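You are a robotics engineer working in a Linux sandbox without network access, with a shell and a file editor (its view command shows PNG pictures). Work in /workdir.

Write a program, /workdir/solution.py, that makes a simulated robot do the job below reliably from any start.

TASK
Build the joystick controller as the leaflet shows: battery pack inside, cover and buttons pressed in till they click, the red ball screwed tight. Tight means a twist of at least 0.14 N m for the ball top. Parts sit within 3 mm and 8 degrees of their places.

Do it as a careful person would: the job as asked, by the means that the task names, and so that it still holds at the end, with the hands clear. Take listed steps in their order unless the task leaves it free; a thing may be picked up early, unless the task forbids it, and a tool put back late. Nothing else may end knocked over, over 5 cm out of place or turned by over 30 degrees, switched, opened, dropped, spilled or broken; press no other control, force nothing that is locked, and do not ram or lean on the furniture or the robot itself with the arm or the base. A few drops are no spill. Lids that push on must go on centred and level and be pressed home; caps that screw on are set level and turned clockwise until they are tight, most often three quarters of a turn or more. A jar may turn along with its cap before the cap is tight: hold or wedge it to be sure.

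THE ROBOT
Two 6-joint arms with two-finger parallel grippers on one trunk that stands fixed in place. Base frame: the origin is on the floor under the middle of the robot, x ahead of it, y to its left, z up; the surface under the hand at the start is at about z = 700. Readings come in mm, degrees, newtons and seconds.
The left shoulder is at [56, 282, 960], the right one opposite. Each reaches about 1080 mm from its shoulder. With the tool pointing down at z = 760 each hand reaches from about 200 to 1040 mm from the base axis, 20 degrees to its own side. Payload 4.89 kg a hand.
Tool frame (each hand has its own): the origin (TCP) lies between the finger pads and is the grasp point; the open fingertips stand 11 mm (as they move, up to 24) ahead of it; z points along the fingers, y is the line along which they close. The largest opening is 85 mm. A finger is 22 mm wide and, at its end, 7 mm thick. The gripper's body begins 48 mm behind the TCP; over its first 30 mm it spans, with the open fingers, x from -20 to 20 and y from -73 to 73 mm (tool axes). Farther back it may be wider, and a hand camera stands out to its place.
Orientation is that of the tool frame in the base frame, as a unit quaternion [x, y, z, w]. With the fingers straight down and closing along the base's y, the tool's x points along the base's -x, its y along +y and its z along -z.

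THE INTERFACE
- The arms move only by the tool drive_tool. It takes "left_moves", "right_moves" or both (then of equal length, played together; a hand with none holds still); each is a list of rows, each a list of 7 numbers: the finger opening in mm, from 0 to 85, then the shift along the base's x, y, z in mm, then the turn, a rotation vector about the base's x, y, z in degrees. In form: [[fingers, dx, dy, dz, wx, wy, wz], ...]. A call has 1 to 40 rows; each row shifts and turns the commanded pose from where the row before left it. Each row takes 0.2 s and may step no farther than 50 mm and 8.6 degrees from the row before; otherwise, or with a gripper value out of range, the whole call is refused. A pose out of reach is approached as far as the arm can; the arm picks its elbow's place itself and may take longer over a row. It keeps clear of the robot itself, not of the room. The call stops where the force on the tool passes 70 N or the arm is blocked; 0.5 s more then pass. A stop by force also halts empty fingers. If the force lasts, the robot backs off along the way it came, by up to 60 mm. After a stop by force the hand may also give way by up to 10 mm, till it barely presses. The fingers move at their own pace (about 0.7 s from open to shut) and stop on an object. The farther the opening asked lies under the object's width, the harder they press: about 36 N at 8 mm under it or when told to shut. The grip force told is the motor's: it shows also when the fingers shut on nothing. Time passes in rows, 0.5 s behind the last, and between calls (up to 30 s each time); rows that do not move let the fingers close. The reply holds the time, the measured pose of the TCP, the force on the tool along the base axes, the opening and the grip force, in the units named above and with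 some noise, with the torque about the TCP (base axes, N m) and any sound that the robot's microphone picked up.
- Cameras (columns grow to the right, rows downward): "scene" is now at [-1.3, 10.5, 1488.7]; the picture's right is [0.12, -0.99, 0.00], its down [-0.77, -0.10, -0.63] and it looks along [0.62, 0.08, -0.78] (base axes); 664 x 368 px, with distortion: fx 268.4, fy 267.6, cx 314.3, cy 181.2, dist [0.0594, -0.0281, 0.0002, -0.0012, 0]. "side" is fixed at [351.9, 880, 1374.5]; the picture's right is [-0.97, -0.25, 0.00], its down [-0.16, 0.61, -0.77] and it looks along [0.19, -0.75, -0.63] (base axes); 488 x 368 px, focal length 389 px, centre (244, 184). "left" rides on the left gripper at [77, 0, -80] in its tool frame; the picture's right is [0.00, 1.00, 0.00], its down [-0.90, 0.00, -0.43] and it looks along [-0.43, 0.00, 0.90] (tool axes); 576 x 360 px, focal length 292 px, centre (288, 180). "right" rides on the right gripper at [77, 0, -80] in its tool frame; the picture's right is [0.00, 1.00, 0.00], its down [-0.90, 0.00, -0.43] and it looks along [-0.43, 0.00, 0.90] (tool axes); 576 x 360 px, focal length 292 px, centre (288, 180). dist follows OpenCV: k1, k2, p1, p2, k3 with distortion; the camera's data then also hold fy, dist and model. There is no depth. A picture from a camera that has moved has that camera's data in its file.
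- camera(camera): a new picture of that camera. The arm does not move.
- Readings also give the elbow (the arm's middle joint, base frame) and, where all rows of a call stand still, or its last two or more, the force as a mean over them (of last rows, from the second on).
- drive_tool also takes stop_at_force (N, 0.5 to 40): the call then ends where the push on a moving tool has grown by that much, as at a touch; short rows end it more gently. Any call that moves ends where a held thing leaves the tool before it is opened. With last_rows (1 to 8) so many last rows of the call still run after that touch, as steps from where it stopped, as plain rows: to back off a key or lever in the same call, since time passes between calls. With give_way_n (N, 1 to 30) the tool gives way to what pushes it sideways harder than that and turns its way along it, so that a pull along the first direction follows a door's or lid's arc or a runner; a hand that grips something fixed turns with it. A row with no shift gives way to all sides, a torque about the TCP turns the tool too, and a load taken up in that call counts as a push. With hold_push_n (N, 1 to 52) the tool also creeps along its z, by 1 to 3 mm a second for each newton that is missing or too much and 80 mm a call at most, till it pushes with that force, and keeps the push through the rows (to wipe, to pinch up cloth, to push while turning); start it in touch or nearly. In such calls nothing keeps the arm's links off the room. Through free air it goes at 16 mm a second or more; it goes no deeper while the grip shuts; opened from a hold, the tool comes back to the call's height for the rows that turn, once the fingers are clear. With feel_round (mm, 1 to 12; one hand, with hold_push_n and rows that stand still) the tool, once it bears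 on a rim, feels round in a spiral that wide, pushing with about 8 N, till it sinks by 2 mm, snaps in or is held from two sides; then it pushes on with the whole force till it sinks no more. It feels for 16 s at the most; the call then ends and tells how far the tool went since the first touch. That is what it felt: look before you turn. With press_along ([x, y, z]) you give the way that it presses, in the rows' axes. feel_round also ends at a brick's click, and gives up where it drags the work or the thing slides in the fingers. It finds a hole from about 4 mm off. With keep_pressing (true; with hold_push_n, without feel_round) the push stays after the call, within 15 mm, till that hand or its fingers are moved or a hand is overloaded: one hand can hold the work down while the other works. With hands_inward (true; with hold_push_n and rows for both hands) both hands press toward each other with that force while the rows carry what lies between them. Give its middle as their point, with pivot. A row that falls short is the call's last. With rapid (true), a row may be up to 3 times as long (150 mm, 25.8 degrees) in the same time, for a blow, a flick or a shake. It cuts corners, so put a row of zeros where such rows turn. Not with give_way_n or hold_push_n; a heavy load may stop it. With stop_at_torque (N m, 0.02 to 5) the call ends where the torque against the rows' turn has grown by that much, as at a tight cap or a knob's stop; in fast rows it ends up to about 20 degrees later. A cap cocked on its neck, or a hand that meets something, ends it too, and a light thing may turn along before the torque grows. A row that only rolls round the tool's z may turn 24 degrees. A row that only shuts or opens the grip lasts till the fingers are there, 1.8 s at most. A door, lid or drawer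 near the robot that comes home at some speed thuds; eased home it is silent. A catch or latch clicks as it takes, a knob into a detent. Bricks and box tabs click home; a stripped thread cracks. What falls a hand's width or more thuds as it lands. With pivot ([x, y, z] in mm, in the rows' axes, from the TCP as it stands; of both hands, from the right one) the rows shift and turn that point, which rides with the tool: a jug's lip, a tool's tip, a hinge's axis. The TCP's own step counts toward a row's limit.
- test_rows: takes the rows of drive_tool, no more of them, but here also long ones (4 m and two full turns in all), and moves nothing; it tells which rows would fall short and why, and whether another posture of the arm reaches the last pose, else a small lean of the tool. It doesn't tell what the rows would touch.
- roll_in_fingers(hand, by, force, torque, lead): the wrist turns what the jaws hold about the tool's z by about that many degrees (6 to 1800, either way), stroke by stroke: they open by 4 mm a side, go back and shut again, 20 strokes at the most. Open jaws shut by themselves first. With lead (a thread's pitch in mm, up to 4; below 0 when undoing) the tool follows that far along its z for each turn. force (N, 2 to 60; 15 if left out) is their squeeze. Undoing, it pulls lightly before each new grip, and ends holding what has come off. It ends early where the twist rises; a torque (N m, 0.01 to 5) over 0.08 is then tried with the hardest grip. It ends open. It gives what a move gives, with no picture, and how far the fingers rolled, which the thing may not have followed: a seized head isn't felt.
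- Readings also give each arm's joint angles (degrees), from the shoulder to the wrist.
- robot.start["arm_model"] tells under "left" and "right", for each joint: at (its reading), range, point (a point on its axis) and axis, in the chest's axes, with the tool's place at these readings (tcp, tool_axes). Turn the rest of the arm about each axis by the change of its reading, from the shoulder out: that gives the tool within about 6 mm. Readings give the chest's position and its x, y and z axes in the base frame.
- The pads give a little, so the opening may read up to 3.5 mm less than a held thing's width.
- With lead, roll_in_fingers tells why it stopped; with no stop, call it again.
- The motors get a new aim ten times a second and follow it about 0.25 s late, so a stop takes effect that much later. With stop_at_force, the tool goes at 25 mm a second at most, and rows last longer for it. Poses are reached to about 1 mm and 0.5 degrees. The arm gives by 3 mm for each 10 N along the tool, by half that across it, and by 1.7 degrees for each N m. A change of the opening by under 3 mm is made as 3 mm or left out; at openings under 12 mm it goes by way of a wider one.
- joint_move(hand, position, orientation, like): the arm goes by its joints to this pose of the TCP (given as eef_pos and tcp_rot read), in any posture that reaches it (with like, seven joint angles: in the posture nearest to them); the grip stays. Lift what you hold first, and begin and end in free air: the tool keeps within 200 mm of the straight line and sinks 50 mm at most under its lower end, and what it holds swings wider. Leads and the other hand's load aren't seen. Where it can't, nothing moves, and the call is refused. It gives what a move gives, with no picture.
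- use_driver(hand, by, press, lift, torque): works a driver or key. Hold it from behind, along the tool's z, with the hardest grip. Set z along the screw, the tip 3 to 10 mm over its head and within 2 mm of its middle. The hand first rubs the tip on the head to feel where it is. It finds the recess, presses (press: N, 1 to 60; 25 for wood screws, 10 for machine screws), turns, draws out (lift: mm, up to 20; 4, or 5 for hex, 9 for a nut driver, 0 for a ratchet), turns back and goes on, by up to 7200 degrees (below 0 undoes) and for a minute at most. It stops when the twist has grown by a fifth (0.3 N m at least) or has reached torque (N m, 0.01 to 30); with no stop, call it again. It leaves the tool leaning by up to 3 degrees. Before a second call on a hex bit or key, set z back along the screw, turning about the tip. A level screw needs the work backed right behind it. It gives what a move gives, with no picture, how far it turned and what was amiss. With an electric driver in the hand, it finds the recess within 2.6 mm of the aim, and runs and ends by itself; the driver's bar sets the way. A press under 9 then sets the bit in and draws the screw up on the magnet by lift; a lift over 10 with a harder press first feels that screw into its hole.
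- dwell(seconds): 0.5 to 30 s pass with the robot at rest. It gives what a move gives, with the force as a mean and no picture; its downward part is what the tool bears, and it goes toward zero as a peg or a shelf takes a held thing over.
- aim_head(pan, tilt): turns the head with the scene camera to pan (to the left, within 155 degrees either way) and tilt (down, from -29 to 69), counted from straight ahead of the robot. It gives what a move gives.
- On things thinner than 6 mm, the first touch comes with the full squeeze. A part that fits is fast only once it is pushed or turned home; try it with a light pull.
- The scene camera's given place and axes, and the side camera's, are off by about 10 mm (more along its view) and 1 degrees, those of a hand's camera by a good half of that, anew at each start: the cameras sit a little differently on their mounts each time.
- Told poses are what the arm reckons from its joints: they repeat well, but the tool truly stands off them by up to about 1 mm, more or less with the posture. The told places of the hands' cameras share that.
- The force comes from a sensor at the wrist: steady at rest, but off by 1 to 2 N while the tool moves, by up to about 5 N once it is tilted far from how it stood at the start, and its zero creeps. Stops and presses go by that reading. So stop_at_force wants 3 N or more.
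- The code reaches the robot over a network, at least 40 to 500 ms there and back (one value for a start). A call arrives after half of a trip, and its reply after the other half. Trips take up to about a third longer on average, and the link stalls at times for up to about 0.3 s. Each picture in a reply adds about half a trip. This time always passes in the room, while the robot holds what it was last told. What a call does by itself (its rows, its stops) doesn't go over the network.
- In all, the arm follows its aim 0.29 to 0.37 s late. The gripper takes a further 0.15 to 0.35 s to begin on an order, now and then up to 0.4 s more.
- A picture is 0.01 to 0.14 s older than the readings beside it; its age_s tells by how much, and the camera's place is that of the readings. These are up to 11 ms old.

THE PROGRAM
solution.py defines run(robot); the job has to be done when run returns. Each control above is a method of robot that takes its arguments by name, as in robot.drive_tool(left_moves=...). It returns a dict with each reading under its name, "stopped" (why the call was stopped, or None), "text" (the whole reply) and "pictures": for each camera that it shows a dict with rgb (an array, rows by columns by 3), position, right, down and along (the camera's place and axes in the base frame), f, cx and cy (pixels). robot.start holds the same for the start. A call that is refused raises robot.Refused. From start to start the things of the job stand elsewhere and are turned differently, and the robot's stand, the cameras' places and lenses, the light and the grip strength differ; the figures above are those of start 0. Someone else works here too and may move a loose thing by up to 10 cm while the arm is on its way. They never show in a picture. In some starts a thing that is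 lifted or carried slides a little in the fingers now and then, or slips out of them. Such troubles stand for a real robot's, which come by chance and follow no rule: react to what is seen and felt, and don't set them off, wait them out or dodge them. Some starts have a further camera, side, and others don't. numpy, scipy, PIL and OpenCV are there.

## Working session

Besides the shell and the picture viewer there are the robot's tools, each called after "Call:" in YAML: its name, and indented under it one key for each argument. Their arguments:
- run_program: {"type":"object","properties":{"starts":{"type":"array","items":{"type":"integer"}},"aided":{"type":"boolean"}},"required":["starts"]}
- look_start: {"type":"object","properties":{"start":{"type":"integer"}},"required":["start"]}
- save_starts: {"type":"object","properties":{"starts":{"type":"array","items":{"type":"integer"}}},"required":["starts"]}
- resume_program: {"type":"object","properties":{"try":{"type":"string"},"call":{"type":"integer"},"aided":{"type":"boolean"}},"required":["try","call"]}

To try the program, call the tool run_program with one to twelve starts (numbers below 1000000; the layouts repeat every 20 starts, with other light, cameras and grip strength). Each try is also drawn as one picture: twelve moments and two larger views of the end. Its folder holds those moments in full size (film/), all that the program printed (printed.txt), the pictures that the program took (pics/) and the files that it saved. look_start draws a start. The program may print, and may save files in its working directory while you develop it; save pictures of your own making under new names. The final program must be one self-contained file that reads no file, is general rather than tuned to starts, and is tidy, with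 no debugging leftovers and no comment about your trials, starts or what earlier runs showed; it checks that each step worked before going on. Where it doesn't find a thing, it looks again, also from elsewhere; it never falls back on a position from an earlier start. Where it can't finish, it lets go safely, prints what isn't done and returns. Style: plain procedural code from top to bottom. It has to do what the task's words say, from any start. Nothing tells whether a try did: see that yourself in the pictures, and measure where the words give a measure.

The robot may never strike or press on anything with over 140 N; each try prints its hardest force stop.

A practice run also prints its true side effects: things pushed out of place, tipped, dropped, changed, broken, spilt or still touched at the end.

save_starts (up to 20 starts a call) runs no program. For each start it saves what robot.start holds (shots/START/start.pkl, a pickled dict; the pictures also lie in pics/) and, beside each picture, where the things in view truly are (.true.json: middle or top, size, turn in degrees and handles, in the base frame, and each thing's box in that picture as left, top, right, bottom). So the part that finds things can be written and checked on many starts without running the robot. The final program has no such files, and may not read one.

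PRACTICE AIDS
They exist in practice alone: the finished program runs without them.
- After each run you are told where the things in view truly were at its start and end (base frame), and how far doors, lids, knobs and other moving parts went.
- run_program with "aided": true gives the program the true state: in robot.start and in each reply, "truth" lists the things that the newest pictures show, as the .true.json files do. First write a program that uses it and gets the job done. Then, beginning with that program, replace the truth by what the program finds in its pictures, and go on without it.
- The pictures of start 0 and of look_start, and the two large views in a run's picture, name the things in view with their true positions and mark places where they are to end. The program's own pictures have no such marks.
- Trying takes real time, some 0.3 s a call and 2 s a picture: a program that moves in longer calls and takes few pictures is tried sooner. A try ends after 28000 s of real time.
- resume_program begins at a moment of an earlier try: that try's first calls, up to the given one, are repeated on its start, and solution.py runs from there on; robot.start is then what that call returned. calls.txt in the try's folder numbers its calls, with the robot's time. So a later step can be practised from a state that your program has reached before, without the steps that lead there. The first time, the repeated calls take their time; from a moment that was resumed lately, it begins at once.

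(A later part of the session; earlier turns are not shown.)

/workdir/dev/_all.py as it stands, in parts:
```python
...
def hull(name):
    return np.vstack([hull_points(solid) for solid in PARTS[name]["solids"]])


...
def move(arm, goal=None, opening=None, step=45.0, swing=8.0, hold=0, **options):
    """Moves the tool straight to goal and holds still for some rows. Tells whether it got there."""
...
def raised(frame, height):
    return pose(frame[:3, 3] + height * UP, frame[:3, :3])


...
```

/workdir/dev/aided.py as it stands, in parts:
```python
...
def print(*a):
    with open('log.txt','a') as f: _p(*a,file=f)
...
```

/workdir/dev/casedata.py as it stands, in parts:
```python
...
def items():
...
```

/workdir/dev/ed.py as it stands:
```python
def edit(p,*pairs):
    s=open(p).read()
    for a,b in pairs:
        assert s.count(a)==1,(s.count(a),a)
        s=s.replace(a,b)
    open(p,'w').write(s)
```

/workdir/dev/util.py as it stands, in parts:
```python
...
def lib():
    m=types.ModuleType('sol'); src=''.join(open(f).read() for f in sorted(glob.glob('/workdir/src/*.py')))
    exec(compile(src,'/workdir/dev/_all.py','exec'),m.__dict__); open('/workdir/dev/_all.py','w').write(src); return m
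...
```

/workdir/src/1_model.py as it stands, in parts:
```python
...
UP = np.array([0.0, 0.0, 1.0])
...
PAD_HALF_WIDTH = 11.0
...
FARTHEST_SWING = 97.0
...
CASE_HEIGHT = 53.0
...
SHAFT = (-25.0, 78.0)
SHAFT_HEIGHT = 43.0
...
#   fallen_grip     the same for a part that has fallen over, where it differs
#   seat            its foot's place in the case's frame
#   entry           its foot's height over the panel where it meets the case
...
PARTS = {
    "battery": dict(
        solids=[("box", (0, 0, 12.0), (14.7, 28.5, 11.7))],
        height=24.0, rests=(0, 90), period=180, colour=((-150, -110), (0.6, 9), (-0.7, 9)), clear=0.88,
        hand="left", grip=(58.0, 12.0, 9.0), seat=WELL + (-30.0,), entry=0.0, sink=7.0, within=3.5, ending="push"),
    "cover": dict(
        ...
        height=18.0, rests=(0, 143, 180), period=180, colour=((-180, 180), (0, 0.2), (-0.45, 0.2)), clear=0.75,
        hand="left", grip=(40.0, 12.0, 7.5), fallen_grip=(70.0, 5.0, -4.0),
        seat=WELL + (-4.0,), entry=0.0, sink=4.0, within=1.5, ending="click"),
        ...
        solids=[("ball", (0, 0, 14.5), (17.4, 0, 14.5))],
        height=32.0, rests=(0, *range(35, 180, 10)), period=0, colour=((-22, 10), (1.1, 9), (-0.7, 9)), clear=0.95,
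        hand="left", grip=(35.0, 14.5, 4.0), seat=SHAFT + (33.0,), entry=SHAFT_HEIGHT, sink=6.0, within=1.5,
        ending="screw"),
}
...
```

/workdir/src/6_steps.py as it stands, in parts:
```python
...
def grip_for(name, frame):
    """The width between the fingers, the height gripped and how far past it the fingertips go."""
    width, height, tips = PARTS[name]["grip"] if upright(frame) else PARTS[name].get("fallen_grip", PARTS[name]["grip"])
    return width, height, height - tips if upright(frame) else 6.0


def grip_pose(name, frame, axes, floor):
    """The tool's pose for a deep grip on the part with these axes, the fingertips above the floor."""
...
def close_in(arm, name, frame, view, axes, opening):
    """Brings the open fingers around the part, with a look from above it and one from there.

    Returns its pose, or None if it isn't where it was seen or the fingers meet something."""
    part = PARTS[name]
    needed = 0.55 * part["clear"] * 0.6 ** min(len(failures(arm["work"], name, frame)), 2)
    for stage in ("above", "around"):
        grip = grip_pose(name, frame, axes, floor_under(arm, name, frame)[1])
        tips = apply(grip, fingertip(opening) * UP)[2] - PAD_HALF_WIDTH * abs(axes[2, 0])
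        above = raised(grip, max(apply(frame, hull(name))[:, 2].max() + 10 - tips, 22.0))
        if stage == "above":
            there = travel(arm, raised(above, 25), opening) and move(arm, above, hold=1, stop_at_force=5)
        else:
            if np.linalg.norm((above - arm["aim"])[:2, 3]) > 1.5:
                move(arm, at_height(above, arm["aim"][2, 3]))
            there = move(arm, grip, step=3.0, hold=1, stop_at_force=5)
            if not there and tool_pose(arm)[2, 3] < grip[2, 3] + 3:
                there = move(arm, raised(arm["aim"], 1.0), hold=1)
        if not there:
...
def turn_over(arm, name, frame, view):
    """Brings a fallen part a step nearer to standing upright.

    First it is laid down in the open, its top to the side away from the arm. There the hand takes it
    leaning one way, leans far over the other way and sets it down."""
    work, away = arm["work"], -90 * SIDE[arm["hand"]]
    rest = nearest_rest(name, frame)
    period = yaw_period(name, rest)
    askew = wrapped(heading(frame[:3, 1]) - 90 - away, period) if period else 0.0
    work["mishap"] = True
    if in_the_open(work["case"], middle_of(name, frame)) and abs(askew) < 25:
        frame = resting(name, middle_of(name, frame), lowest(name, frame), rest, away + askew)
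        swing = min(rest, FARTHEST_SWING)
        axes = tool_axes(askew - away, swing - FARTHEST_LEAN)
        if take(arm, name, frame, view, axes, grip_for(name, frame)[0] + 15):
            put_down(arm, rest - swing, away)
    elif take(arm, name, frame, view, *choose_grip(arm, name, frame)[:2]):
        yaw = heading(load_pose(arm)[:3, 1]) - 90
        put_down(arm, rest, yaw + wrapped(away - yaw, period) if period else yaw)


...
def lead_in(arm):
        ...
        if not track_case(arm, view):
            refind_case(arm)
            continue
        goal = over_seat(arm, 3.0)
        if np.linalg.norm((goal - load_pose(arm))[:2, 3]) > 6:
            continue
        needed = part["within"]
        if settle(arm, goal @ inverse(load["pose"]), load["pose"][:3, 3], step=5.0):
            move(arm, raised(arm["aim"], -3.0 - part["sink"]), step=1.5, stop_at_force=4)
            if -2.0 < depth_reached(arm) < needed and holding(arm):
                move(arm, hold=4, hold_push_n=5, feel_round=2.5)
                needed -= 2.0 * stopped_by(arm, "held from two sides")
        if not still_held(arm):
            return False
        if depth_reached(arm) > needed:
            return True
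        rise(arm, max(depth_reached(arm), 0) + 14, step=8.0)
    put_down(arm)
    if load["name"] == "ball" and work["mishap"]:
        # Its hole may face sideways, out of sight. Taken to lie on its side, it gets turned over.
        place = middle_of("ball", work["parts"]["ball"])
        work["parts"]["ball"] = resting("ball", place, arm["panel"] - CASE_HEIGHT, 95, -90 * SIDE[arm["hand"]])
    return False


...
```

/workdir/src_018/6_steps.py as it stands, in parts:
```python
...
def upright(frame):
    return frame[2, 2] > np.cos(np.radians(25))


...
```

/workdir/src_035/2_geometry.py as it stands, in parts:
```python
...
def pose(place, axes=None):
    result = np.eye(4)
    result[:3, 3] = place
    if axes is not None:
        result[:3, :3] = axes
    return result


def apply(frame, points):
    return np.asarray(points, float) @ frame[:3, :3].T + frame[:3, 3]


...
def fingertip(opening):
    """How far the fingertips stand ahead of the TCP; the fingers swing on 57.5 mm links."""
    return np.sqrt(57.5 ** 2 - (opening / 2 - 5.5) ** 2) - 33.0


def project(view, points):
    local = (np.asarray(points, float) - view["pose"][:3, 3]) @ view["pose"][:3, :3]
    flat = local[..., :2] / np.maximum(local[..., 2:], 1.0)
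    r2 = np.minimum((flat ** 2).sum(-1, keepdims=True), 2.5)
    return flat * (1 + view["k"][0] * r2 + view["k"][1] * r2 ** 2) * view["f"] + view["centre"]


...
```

```bash
cd /workdir && cat > /tmp/e.py <<'E'
import sys; sys.path.insert(0,'dev')
from ed import edit
edit('src/1_model.py',
('''        height=32.0, rests=(0, *range(35, 180, 10)), period=0, colour=((-22, 10), (1.1, 9), (-0.7, 9)), clear=0.95,
        hand="left", grip=(35.0, 14.5, 4.0), seat=SHAFT + (33.0,), entry=SHAFT_HEIGHT, sink=6.0, within=1.5,
        ending="screw"),''',
 '''        height=32.0, rests=(0, 46, 83, 120, 157), period=0, colour=((-22, 10), (1.1, 9), (-0.7, 9)), clear=0.95,
        hand="left", grip=(35.0, 14.5, 4.0), fallen_grip=(35.0, 14.5, 5.5), swing=74.0,
        seat=SHAFT + (33.0,), entry=SHAFT_HEIGHT, sink=6.0, within=1.5, ending="screw"),'''),
('fallen_grip=(70.0, 5.0, -4.0)','fallen_grip=(70.0, 5.0, -1.0)'),
('''#   seat            its foot's''','''#   swing           the turn from one rest to the next when it is turned over, where it isn't the farthest
#   seat            its foot's'''))
edit('src/2_geometry.py',
('''def project(view, points):''','''def lowest_tip(tool, opening):
    """The height of the fingertips' lowest corner with the tool at this pose."""
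    return apply(tool, fingertip(opening) * UP)[2] - PAD_HALF_WIDTH * abs(tool[2, 0])


def project(view, points):''')) if 'def project' in open('src/2_geometry.py').read() else None
edit('src/6_steps.py',
('''    width, height, tips = PARTS[name]["grip"] if upright(frame) else PARTS[name].get("fallen_grip", PARTS[name]["grip"])
    return width, height, height - tips if upright(frame) else 6.0
''','''    width, height, tips = PARTS[name]["grip"]
    if not upright(frame):
        width, height, tips = PARTS[name].get("fallen_grip", (width, height, height - 6.0))
    return width, height, height - tips
'''),
('''        tips = apply(grip, fingertip(opening) * UP)[2] - PAD_HALF_WIDTH * abs(axes[2, 0])
        above = raised(grip, max(apply(frame, hull(name))[:, 2].max() + 10 - tips, 22.0))
''','''        above = raised(grip, max(apply(frame, hull(name))[:, 2].max() + 10 - lowest_tip(grip, opening), 22.0))
'''),
('''        swing = min(rest, FARTHEST_SWING)
''','''        swing = rest if rest < FARTHEST_SWING else PARTS[name].get("swing", FARTHEST_SWING)
'''),
('''            move(arm, raised(arm["aim"], -3.0 - part["sink"]), step=1.5, stop_at_force=4)
''','''            room = lowest_tip(arm["aim"], load["width"]) - arm["panel"] - 1.5
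            move(arm, raised(arm["aim"], -min(3.0 + part["sink"], room)), step=1.5, stop_at_force=4)
'''),
('''arm["panel"] - CASE_HEIGHT, 95, -90''','''arm["panel"] - CASE_HEIGHT, 83, -90'''))
E
python3 /tmp/e.py; grep -n "def project\|def lowest_tip" src/*.py; awk 'length>120{print FILENAME": "FNR}' src/*.py
python3 - <<'E'
import re,glob,numpy as np,sys
sys.path.insert(0,'/workdir/dev')
from util import lib
m=lib()
# room left over the nominal sink, from the logged load poses
r={}
for f in glob.glob('/workdir/runs/035_*/log.txt')+glob.glob('/workdir/runs/023_*/log.txt'):
    for g in re.finditer(r'< check_grip (\w+) P\[([^\]]*)\]',open(f).read()):
        n=g.group(1); z=float(g.group(2).split()[2]); p=m.PARTS[n]
        r.setdefault(n,[]).append(p['entry']+3+z-m.fingertip(p['grip'][0])-1.5-3-p['sink'])
for n,v in r.items(): print(n,'%.1f..%.1f'%(min(v),max(v)),end=' | ')
E
```

```text
src/2_geometry.py:56:def lowest_tip(tool, opening):
src/2_geometry.py:61:def project(view, points):
battery -0.9..2.1 | cover 1.8..3.0 | white 2.6..5.0 | pink 2.8..4.3 | red 3.3..4.4 | yellow 3.5..5.0 | green 3.4..4.6 | blue 2.8..4.1 | orange 3.2..4.8 | teal 3.1..4.7 | sleeve 14.7..16.3 | washer 1.2..3.4 | ball 37.9..41.1 | 
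```

```bash
cd /workdir && ls && wc -l src/*.py && diff -r src_035 src | head -300
```

```text
__pycache__
dev
final_026.py
final_035.py
pics
runs
shots
solution.py
src
src_018
src_023
src_026
src_035
start0
  110 src/1_model.py
  220 src/2_geometry.py
  135 src/3_case.py
  240 src/4_parts.py
  209 src/5_motion.py
  591 src/6_steps.py
 1505 total
diff -r src_035/1_model.py src/1_model.py
59a60
> #   swing           the turn from one rest to the next when it is turned over, where it isn't the farthest
82c83
<         hand="left", grip=(40.0, 12.0, 7.5), fallen_grip=(70.0, 5.0, -4.0),
---
>         hand="left", grip=(40.0, 12.0, 7.5), fallen_grip=(70.0, 5.0, -1.0),
104,106c105,107
<         height=32.0, rests=(0,), period=0, colour=((-22, 10), (1.1, 9), (-0.7, 9)), clear=0.95,
<         hand="left", grip=(35.0, 14.5, 4.0), seat=SHAFT + (33.0,), entry=SHAFT_HEIGHT, sink=6.0, within=1.5,
<         ending="screw"),
---
>         height=32.0, rests=(0, 46, 83, 120, 157), period=0, colour=((-22, 10), (1.1, 9), (-0.7, 9)), clear=0.95,
>         hand="left", grip=(35.0, 14.5, 4.0), fallen_grip=(35.0, 14.5, 5.5), swing=74.0,
>         seat=SHAFT + (33.0,), entry=SHAFT_HEIGHT, sink=6.0, within=1.5, ending="screw"),
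diff -r src_035/2_geometry.py src/2_geometry.py
55a56,60
> def lowest_tip(tool, opening):
>     """The height of the fingertips' lowest corner with the tool at this pose."""
>     return apply(tool, fingertip(opening) * UP)[2] - PAD_HALF_WIDTH * abs(tool[2, 0])
> 
> 
diff -r src_035/4_parts.py src/4_parts.py
210c210
<         for rest in part["rests"] if fallen else (0,):
---
>         for rest in part["rests"] if fallen and name != "ball" else (0,):
221a222,240
> 
> 
> def ball_as_it_lies(view, frame, left):
>     """The ball's pose with its hole where the picture shows it, or else, unless it has rolled, as it was left."""
>     ball = PARTS["ball"]["solids"][0]
>     middle, eye, red = apply(frame, ball[1]), view["pose"][:3, 3], view["rgb"][..., 0]
>     size = int(12 * view["f"][0] / np.linalg.norm(middle - eye)) | 1
>     around = cv2.morphologyEx(red, cv2.MORPH_CLOSE, cv2.getStructuringElement(cv2.MORPH_ELLIPSE, (size, size)))
>     dark = cv2.GaussianBlur((around - red) / (around + 10), (0, 0), size / 8) * painted(view, frame, [ball], -2.0)
>     top = UP
>     if dark.max() > 0.4:
>         ray = unit(on_plane(view, np.argwhere(dark == dark.max())[0, ::-1] + 0.5, middle[2]) - eye)
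>         aside = eye + ray * ((middle - eye) @ ray) - middle
>         top = unit(ray * np.sqrt(max(ball[2][2] ** 2 - aside @ aside, 0)) - aside)
>     elif left is not None and np.linalg.norm((middle - apply(left, ball[1]))[:2]) < 8:
>         top = left[:3, 2]
>     if top[2] > np.cos(np.radians(30)):
>         return frame
>     return resting("ball", middle, frame[2, 3], np.degrees(np.arccos(top[2])), heading(top))
diff -r src_035/6_steps.py src/6_steps.py
93,94c93,96
<     width, height, tips = PARTS[name]["grip"] if upright(frame) else PARTS[name].get("fallen_grip", PARTS[name]["grip"])
<     return width, height, height - tips if upright(frame) else 6.0
---
>     width, height, tips = PARTS[name]["grip"]
>     if not upright(frame):
>         width, height, tips = PARTS[name].get("fallen_grip", (width, height, height - 6.0))
>     return width, height, height - tips
149a152
>     leaning, reaches = (8.0, (8, 6, 4, 3, 3, 2)) if name == "washer" else (2.0, (6, 4, 3, 2))
151c154
<     free, share = fit_part(views, solids, frame, (3, 3, 3, 2, 2, turning), (6, 4, 3, 2), covers)
---
>     free, share = fit_part(views, solids, frame, (3, 3, 3, leaning, leaning, turning), reaches, covers)
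185,186c188
<         tips = apply(grip, fingertip(opening) * UP)[2] - PAD_HALF_WIDTH * abs(axes[2, 0])
<         above = raised(grip, max(apply(frame, hull(name))[:, 2].max() + 10 - tips, 22.0))
---
>         above = raised(grip, max(apply(frame, hull(name))[:, 2].max() + 10 - lowest_tip(grip, opening), 22.0))
353c355
<         swing = min(rest, FARTHEST_SWING)
---
>         swing = rest if rest < FARTHEST_SWING else PARTS[name].get("swing", FARTHEST_SWING)
382c384
<     load = arm["load"]
---
>     work, load = arm["work"], arm["load"]
397c399,400
<             move(arm, raised(arm["aim"], -3.0 - part["sink"]), step=1.5, stop_at_force=4)
---
>             room = lowest_tip(arm["aim"], load["width"]) - arm["panel"] - 1.5
>             move(arm, raised(arm["aim"], -min(3.0 + part["sink"], room)), step=1.5, stop_at_force=4)
406a410,413
>     if load["name"] == "ball" and work["mishap"]:
>         # Its hole may face sideways, out of sight. Taken to lie on its side, it gets turned over.
>         place = middle_of("ball", work["parts"]["ball"])
>         work["parts"]["ball"] = resting("ball", place, arm["panel"] - CASE_HEIGHT, 83, -90 * SIDE[arm["hand"]])
412a420
>     left = work["parts"].get(name)
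413a422,423
>     if name == "ball" and work["mishap"]:
>         frame = work["parts"][name] = ball_as_it_lies(view, frame, left)
```

```bash
cd /workdir && cat src/1_model.py src/2_geometry.py
```

```text
"""Builds the joystick controller of the leaflet. Lengths are in mm, angles in degrees, forces in N."""
import cv2
import numpy as np
from scipy.spatial.transform import Rotation

UP = np.array([0.0, 0.0, 1.0])
TOOL_DOWN = np.diag([-1.0, 1.0, -1.0])
CAMERA_AT = np.array([77.0, 0.0, -80.0])
CAMERA_AXES = np.array([[0.0, -0.903, -0.4297], [1.0, 0.0, 0.0], [0.0, -0.4297, 0.903]])
PAD_HALF_WIDTH = 11.0
ARM_BASE = (60.0, 420.0)
ARM_REACH = 890.0
SHARED_MIDDLE = np.array([620.0, 0.0])  # the middle and half width of the table that both hands reach
SHARED_HALF = 280.0
SIDE = {"left": 1.0, "right": -1.0}
FARTHEST_LEAN = 63.0
FARTHEST_SWING = 97.0

TABLE_Z = 700.0
TABLE_TINT = np.array([0.39, 0.0, -0.42])
TRAY_FLOOR = 5.0
RAIL_TOP = 13.0

# How well a part's shape and colour have to suit a picture, on a scale up to about 1.
SURE = 0.8
LIKELY = 0.6
POSSIBLE = 0.45

# The peak twists (N m) at which a last stroke on the ball ends; the lower ones serve a grip that slips.
TWISTS = (0.45, 0.3, 0.2)

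# The case's frame lies in the middle of its panel: x away from the player, y to the left.
CASE_HEIGHT = 53.0
CASE_HALF = (95.0, 135.0)
WELL = (68.0, 70.0)
WELL_HALF = (15.8, 29.8)
SHAFT = (-25.0, 78.0)
SHAFT_HEIGHT = 43.0
DIAL_RADIUS = 45.35
HOLES = {
    "white": (68.0, -45.0, 11.85), "pink": (68.0, -95.0, 11.85),
    "red": (2.0, -12.0, 14.75), "yellow": (12.0, -56.0, 14.75), "green": (2.0, -100.0, 14.75),
    "blue": (-52.0, -12.0, 14.75), "orange": (-42.0, -56.0, 14.75), "teal": (-52.0, -100.0, 14.75),
}

# A solid is ("box", middle, half sizes), ("drum", middle, (radius, bore, half height))
# or ("ball", middle, (radius, 0, height of the middle over its flat foot)).
CASE_SOLIDS = [("box", (0, 0, -CASE_HEIGHT / 2), CASE_HALF + (CASE_HEIGHT / 2,)),
               ("drum", SHAFT + (SHAFT_HEIGHT / 2,), (4.5, 0, SHAFT_HEIGHT / 2))]

# The parts in the leaflet's order. A part's frame lies in the middle of its foot, z up; the fingers close along y.
#   solids, height  its shape
#   rests           the turns about y at which it can lie
#   period          the turn about z after which it looks the same (0: any turn)
#   colour          the ranges of its hue, its saturation and its brightness against the table
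#   clear           the share of its edges that a good picture shows
#   hand            the hand that fits it
#   grip            the width between the fingers, the height gripped and the height of the fingertips
#   fallen_grip     the same for a part that has fallen over, where it differs
#   swing           the turn from one rest to the next when it is turned over, where it isn't the farthest
#   seat            its foot's place in the case's frame
#   entry           its foot's height over the panel where it meets the case
#   sink, within    how far the hand leads it in from there, and the depth that shows that it has gone in
#   ending          what fastens it
BIG_BUTTON = dict(
    solids=[("drum", (0, 0, 10.7), (14.0, 0, 10.7)), ("drum", (0, 0, 23.5), (16.8, 0, 2.1)),
            ("drum", (0, 0, 28.1), (11.9, 0, 2.5))],
    height=32.0, rests=(0, 83, 180), period=0, clear=0.75,
    hand="right", grip=(34.0, 21.0, 14.0), entry=0.0, sink=9.0, within=5.0, ending="click")
SMALL_BUTTON = dict(
    BIG_BUTTON, grip=(28.0, 21.0, 14.0),
    solids=[("drum", (0, 0, 10.7), (10.9, 0, 10.7)), ("drum", (0, 0, 23.5), (13.8, 0, 2.1)),
            ("drum", (0, 0, 28.1), (9.1, 0, 2.5))])
PARTS = {
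    "battery": dict(
        solids=[("box", (0, 0, 12.0), (14.7, 28.5, 11.7))],
        height=24.0, rests=(0, 90), period=180, colour=((-150, -110), (0.6, 9), (-0.7, 9)), clear=0.88,
        hand="left", grip=(58.0, 12.0, 9.0), seat=WELL + (-30.0,), entry=0.0, sink=7.0, within=3.5, ending="push"),
    "cover": dict(
        solids=[("box", (0, 0, 2.0), (15.0, 29.0, 2.0)), ("box", (0, 0, 5.0), (20.8, 34.9, 1.0)),
                ("box", (0, 0, 11.5), (5.1, 19.6, 5.5))],
        height=18.0, rests=(0, 143, 180), period=180, colour=((-180, 180), (0, 0.2), (-0.45, 0.2)), clear=0.75,
        hand="left", grip=(40.0, 12.0, 7.5), fallen_grip=(70.0, 5.0, -1.0),
        seat=WELL + (-4.0,), entry=0.0, sink=4.0, within=1.5, ending="click"),
    "white": dict(SMALL_BUTTON, colour=((-180, 180), (0, 0.16), (0.3, 9))),
    "pink": dict(SMALL_BUTTON, colour=((-6, 38), (0.38, 0.8), (0.3, 9))),
    "red": dict(BIG_BUTTON, colour=((-22, 10), (0.95, 9), (-0.6, 9))),
    "yellow": dict(BIG_BUTTON, colour=((-98, -75), (0.8, 9), (0.1, 9))),
    "green": dict(BIG_BUTTON, colour=((-155, -115), (0.6, 9), (-0.7, 9))),
    "blue": dict(BIG_BUTTON, colour=((105, 155), (0.45, 9), (-0.5, 9))),
    "orange": dict(BIG_BUTTON, colour=((-75, -40), (1.0, 9), (0.3, 9))),
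    "teal": dict(BIG_BUTTON, colour=((170, 205), (0.6, 9), (-0.7, 9))),
    "sleeve": dict(
        solids=[("drum", (0, 0, 16.45), (7.0, 4.7, 16.45))],
        height=33.0, rests=(0, 90), period=0, colour=((-180, 180), (0, 0.25), (0.1, 9)), clear=0.92,
        hand="left", grip=(14.0, 22.0, 13.0), seat=SHAFT + (0.0,), entry=SHAFT_HEIGHT, sink=39.0, within=20.0,
        ending=None),
    "washer": dict(
        solids=[("drum", (0, 0, 1.25), (20.0, 7.6, 1.25))],
        height=2.5, rests=(0,), period=0, colour=((-180, 180), (0, 0.24), (-1.15, -0.45)), clear=0.9,
        hand="left", grip=(40.0, 1.2, -5.5), seat=SHAFT + (0.0,), entry=SHAFT_HEIGHT, sink=33.0, within=16.0,
        ending=None),
    "ball": dict(
        solids=[("ball", (0, 0, 14.5), (17.4, 0, 14.5))],
        height=32.0, rests=(0, 46, 83, 120, 157), period=0, colour=((-22, 10), (1.1, 9), (-0.7, 9)), clear=0.95,
        hand="left", grip=(35.0, 14.5, 4.0), fallen_grip=(35.0, 14.5, 5.5), swing=74.0,
        seat=SHAFT + (33.0,), entry=SHAFT_HEIGHT, sink=6.0, within=1.5, ending="screw"),
}
for button, hole in HOLES.items():
    PARTS[button]["seat"] = hole[:2] + (-22.0,)


# ---------------------------------------------------------------- poses and pictures

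def turn(vector):
    return Rotation.from_rotvec(np.asarray(vector, float), degrees=True).as_matrix()


def turn_vector(matrix):
    return Rotation.from_matrix(matrix).as_rotvec(degrees=True)


def pose(place, axes=None):
    result = np.eye(4)
    result[:3, 3] = place
    if axes is not None:
        result[:3, :3] = axes
    return result


def apply(frame, points):
    return np.asarray(points, float) @ frame[:3, :3].T + frame[:3, 3]


def inverse(frame):
    return pose(-frame[:3, :3].T @ frame[:3, 3], frame[:3, :3].T)


def nudged(frame, change):
    """The pose shifted by change[:3] and turned about its own origin by change[3:]."""
    return pose(frame[:3, 3] + change[:3], turn(change[3:]) @ frame[:3, :3])


def unit(vectors):
    return vectors / (np.linalg.norm(vectors, axis=-1, keepdims=True) + 1e-9)


def heading(vector):
    return np.degrees(np.arctan2(vector[1], vector[0]))


def wrapped(angle, period=360.0):
    return (angle + period / 2) % period - period / 2


def tool_axes(yaw=0.0, pitch=0.0):
    """Fingers down, then swung away from the camera's side by pitch and turned by yaw."""
    return turn([0, 0, yaw]) @ turn([0, -pitch, 0]) @ TOOL_DOWN


def fingertip(opening):
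    """How far the fingertips stand ahead of the TCP; the fingers swing on 57.5 mm links."""
    return np.sqrt(57.5 ** 2 - (opening / 2 - 5.5) ** 2) - 33.0


def lowest_tip(tool, opening):
    """The height of the fingertips' lowest corner with the tool at this pose."""
    return apply(tool, fingertip(opening) * UP)[2] - PAD_HALF_WIDTH * abs(tool[2, 0])


def project(view, points):
    local = (np.asarray(points, float) - view["pose"][:3, 3]) @ view["pose"][:3, :3]
    flat = local[..., :2] / np.maximum(local[..., 2:], 1.0)
    r2 = np.minimum((flat ** 2).sum(-1, keepdims=True), 2.5)
    return flat * (1 + view["k"][0] * r2 + view["k"][1] * r2 ** 2) * view["f"] + view["centre"]


def on_plane(view, pixels, z):
    """Where the rays through these pixels meet the level z."""
    bent = (np.asarray(pixels, float) - view["centre"]) / view["f"]
    flat = bent
    for _ in range(4):
        r2 = np.minimum((flat ** 2).sum(-1, keepdims=True), 2.5)
        flat = bent / (1 + view["k"][0] * r2 + view["k"][1] * r2 ** 2)
    rays = np.concatenate([flat, np.ones_like(flat[..., :1])], -1) @ view["pose"][:3, :3].T
    eye = view["pose"][:3, 3]
    return eye + rays * (z - eye[2]) / np.minimum(rays[..., 2:], -0.02)


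def in_picture(view, pixels, margin=3):
    size = np.array(view["rgb"].shape[1::-1])
    return ((pixels > margin) & (pixels < size - margin)).all(-1)


def sample(image, pixels, mode=cv2.INTER_LINEAR):
    grid = np.clip(pixels - 0.5, -1e4, 1e4).astype(np.float32)
    return cv2.remap(image, grid[..., 0], grid[..., 1], mode, borderMode=cv2.BORDER_REPLICATE)


def make_view(taken, tool=None, opening=None, mount=None):
    """A picture with its camera's pose; a hand camera's pose follows from the tool's and the mount."""
    rgb = taken["rgb"].astype(np.float32)
    view = {"rgb": cv2.GaussianBlur(rgb, (0, 0), 0.6), "tool": tool, "opening": opening,
            "f": np.array([taken["f"], taken.get("fy", taken["f"])]),
            "centre": np.array([taken["cx"], taken["cy"]]),
            "k": np.array(taken.get("dist", [0.0, 0.0]))[:2]}
    if tool is None:
        axes = np.array([taken["right"], taken["down"], taken["along"]]).T
        view["pose"] = pose(taken["position"], axes)
    else:
        view["pose"] = tool @ mount
    return view


# ---------------------------------------------------------------- solids and their edges

def inside(solids, points, margin=0.0):
    hit = np.zeros(points.shape[:-1], bool)
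    for kind, middle, size in solids:
        offset = points - middle
        if kind == "box":
            hit |= (np.abs(offset) < np.add(size, margin)).all(-1)
        elif kind == "drum":
            radius = np.hypot(offset[..., 0], offset[..., 1])
            hit |= (radius < size[0] + margin) & (radius >= size[1] - abs(margin) * (size[1] == 0) - margin) \
                & (np.abs(offset[..., 2]) < size[2] + margin)
        else:
            hit |= (np.linalg.norm(offset, axis=-1) < size[0] + margin) & (offset[..., 2] > -size[2] - margin)
    return hit


def circle(middle, radius, spacing=2.0):
    """Points of a level circle and the directions along it, anticlockwise."""
    angles = np.linspace(0, 2 * np.pi, max(12, int(2 * np.pi * radius / spacing)), endpoint=False)
    cos, sin, zero = np.cos(angles), np.sin(angles), np.zeros_like(angles)
    return middle + radius * np.stack([cos, sin, zero], -1), np.stack([-sin, cos, zero], -1)


def segment(start, end, spacing=2.0):
    start, end = np.asarray(start, float), np.asarray(end, float)
    count = max(1, int(np.linalg.norm(end - start) / spacing))
    shares = (np.arange(count)[:, None] + 1.0) / (count + 1)
    return start + shares * (end - start), np.tile(unit(end - start), (count, 1))


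def rectangle(middle, half, spacing=2.0):
    corners = np.array(middle) + np.array([[1, 1, 0], [-1, 1, 0], [-1, -1, 0], [1, -1, 0]]) * [half[0], half[1], 0]
    return joined([segment(corners[i - 1], corners[i], spacing) for i in range(4)])


def joined(lines):
    return np.vstack([line[0] for line in lines]), np.vstack([line[1] for line in lines])


def gripper_solids(opening):
    """The two fingers with their links and the gripper's body, in the tool frame."""
    tip = fingertip(opening)
    solids = [("box", (0, 0, -85), (24, 66, 38))]
    for side in (-1, 1):
        solids.append(("box", (0, side * (opening / 2 + 4), tip - 19), (PAD_HALF_WIDTH, 4, 19)))
        solids.append(("box", (0, side * (opening / 2 + 10), tip - 25), (8, 5, 16)))
        solids.append(("box", (0, side * (opening / 4 + 29), tip - 57), (19, opening / 4 + 14, 19)))
    return solids


def hidden_by(view, points, frame, solids, margin=0.0):
    """Which points these solids, standing at frame, hide from the camera."""
    local = apply(inverse(frame), points)
    eye = apply(inverse(frame), view["pose"][:3, 3])
    hit = np.zeros(len(points), bool)
    ways = unit(eye - local)
    for solid in solids:
        reach = np.linalg.norm(solid[2]) + 1
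        nearest = ((np.asarray(solid[1]) - local) * ways).sum(-1)
        close = np.linalg.norm(local + ways * nearest[:, None] - solid[1], axis=-1) < reach + margin
        if close.any():
            steps = nearest[close, None] + np.linspace(-reach, reach, 40)
            along = local[close, None] + ways[close, None] * steps[..., None]
            hit[close] |= (inside([solid], along, margin) & (steps > 0.5)).any(-1)
    return hit


def in_sight(view, points, covers=()):
    """Which points show in the picture, past the fingers and the covers: (frame, solids) pairs."""
    seen = in_picture(view, project(view, points))
    if view["tool"] is not None:
        covers = list(covers) + [(view["tool"], gripper_solids(view["opening"]))]
    for frame, solids in covers:
        seen[seen] = ~hidden_by(view, points[seen], frame, solids, 1.0)
    return seen


def seek_edges(view, points, ways, reach, ridge=False):
    """Searches across each line for its edge, or for a bright ridge.

    Returns the pixels found, the directions searched and a weight for each find."""
    pixels = project(view, points)
    along = unit(project(view, points + 0.2 * ways) - pixels)
    across = np.stack([-along[:, 1], along[:, 0]], -1)
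    steps = np.arange(-reach - 2.5, reach + 2.51, 0.5)
    line = pixels[:, None] + across[:, None] * steps[:, None]
    profile = sum(sample(view["rgb"], line + side * along[:, None], cv2.INTER_CUBIC) for side in (-1, 0, 1)) / 3
    if ridge:
        bright = profile[..., :2].mean(-1)
        strength = bright[:, 4:-4] - (bright[:, :-8] + bright[:, 8:]) / 2
    else:
        strength = np.linalg.norm(profile[:, 5:-3] - profile[:, 3:-5], axis=-1)
    steps = steps[4:-4]
    before, here, after = strength[:, :-2], strength[:, 1:-1], strength[:, 2:]
    peaks = np.where((here >= before) & (here > after), here, 0) * np.exp(-0.5 * (steps[1:-1] / (reach + 0.5)) ** 2)
    rows, best = np.arange(len(points)), peaks.argmax(1)
    before, here, after = before[rows, best], here[rows, best], after[rows, best]
    shift = np.clip(0.25 * (before - after) / np.minimum(before - 2 * here + after, -1e-6), -0.25, 0.25)
    weight = np.clip((peaks[rows, best] - 2.5) / 10, 0, 1)
    return pixels + across * (steps[1:-1][best] + shift)[:, None], across, weight


def solve(misfit, doubt, start, softness):
    """Robust Gauss-Newton steps on misfit(x), in pixels, with x held near zero within doubt."""
    x = np.array(start, float)
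    base = misfit(x)
    slopes = np.stack([(misfit(x + step) - base) / 0.01 for step in 0.01 * np.eye(len(x))], -1)
    stiffness = np.diag(1.0 / np.asarray(doubt, float) ** 2)
    change = np.zeros(len(x))
    for _ in range(6):
        errors = base + slopes @ change
        weights = 1 / (1 + (errors / softness) ** 2)
        change -= np.linalg.solve(slopes.T @ (weights[:, None] * slopes) + stiffness,
                                  slopes.T @ (weights * errors) + stiffness @ (x + change))
    return x + change
```

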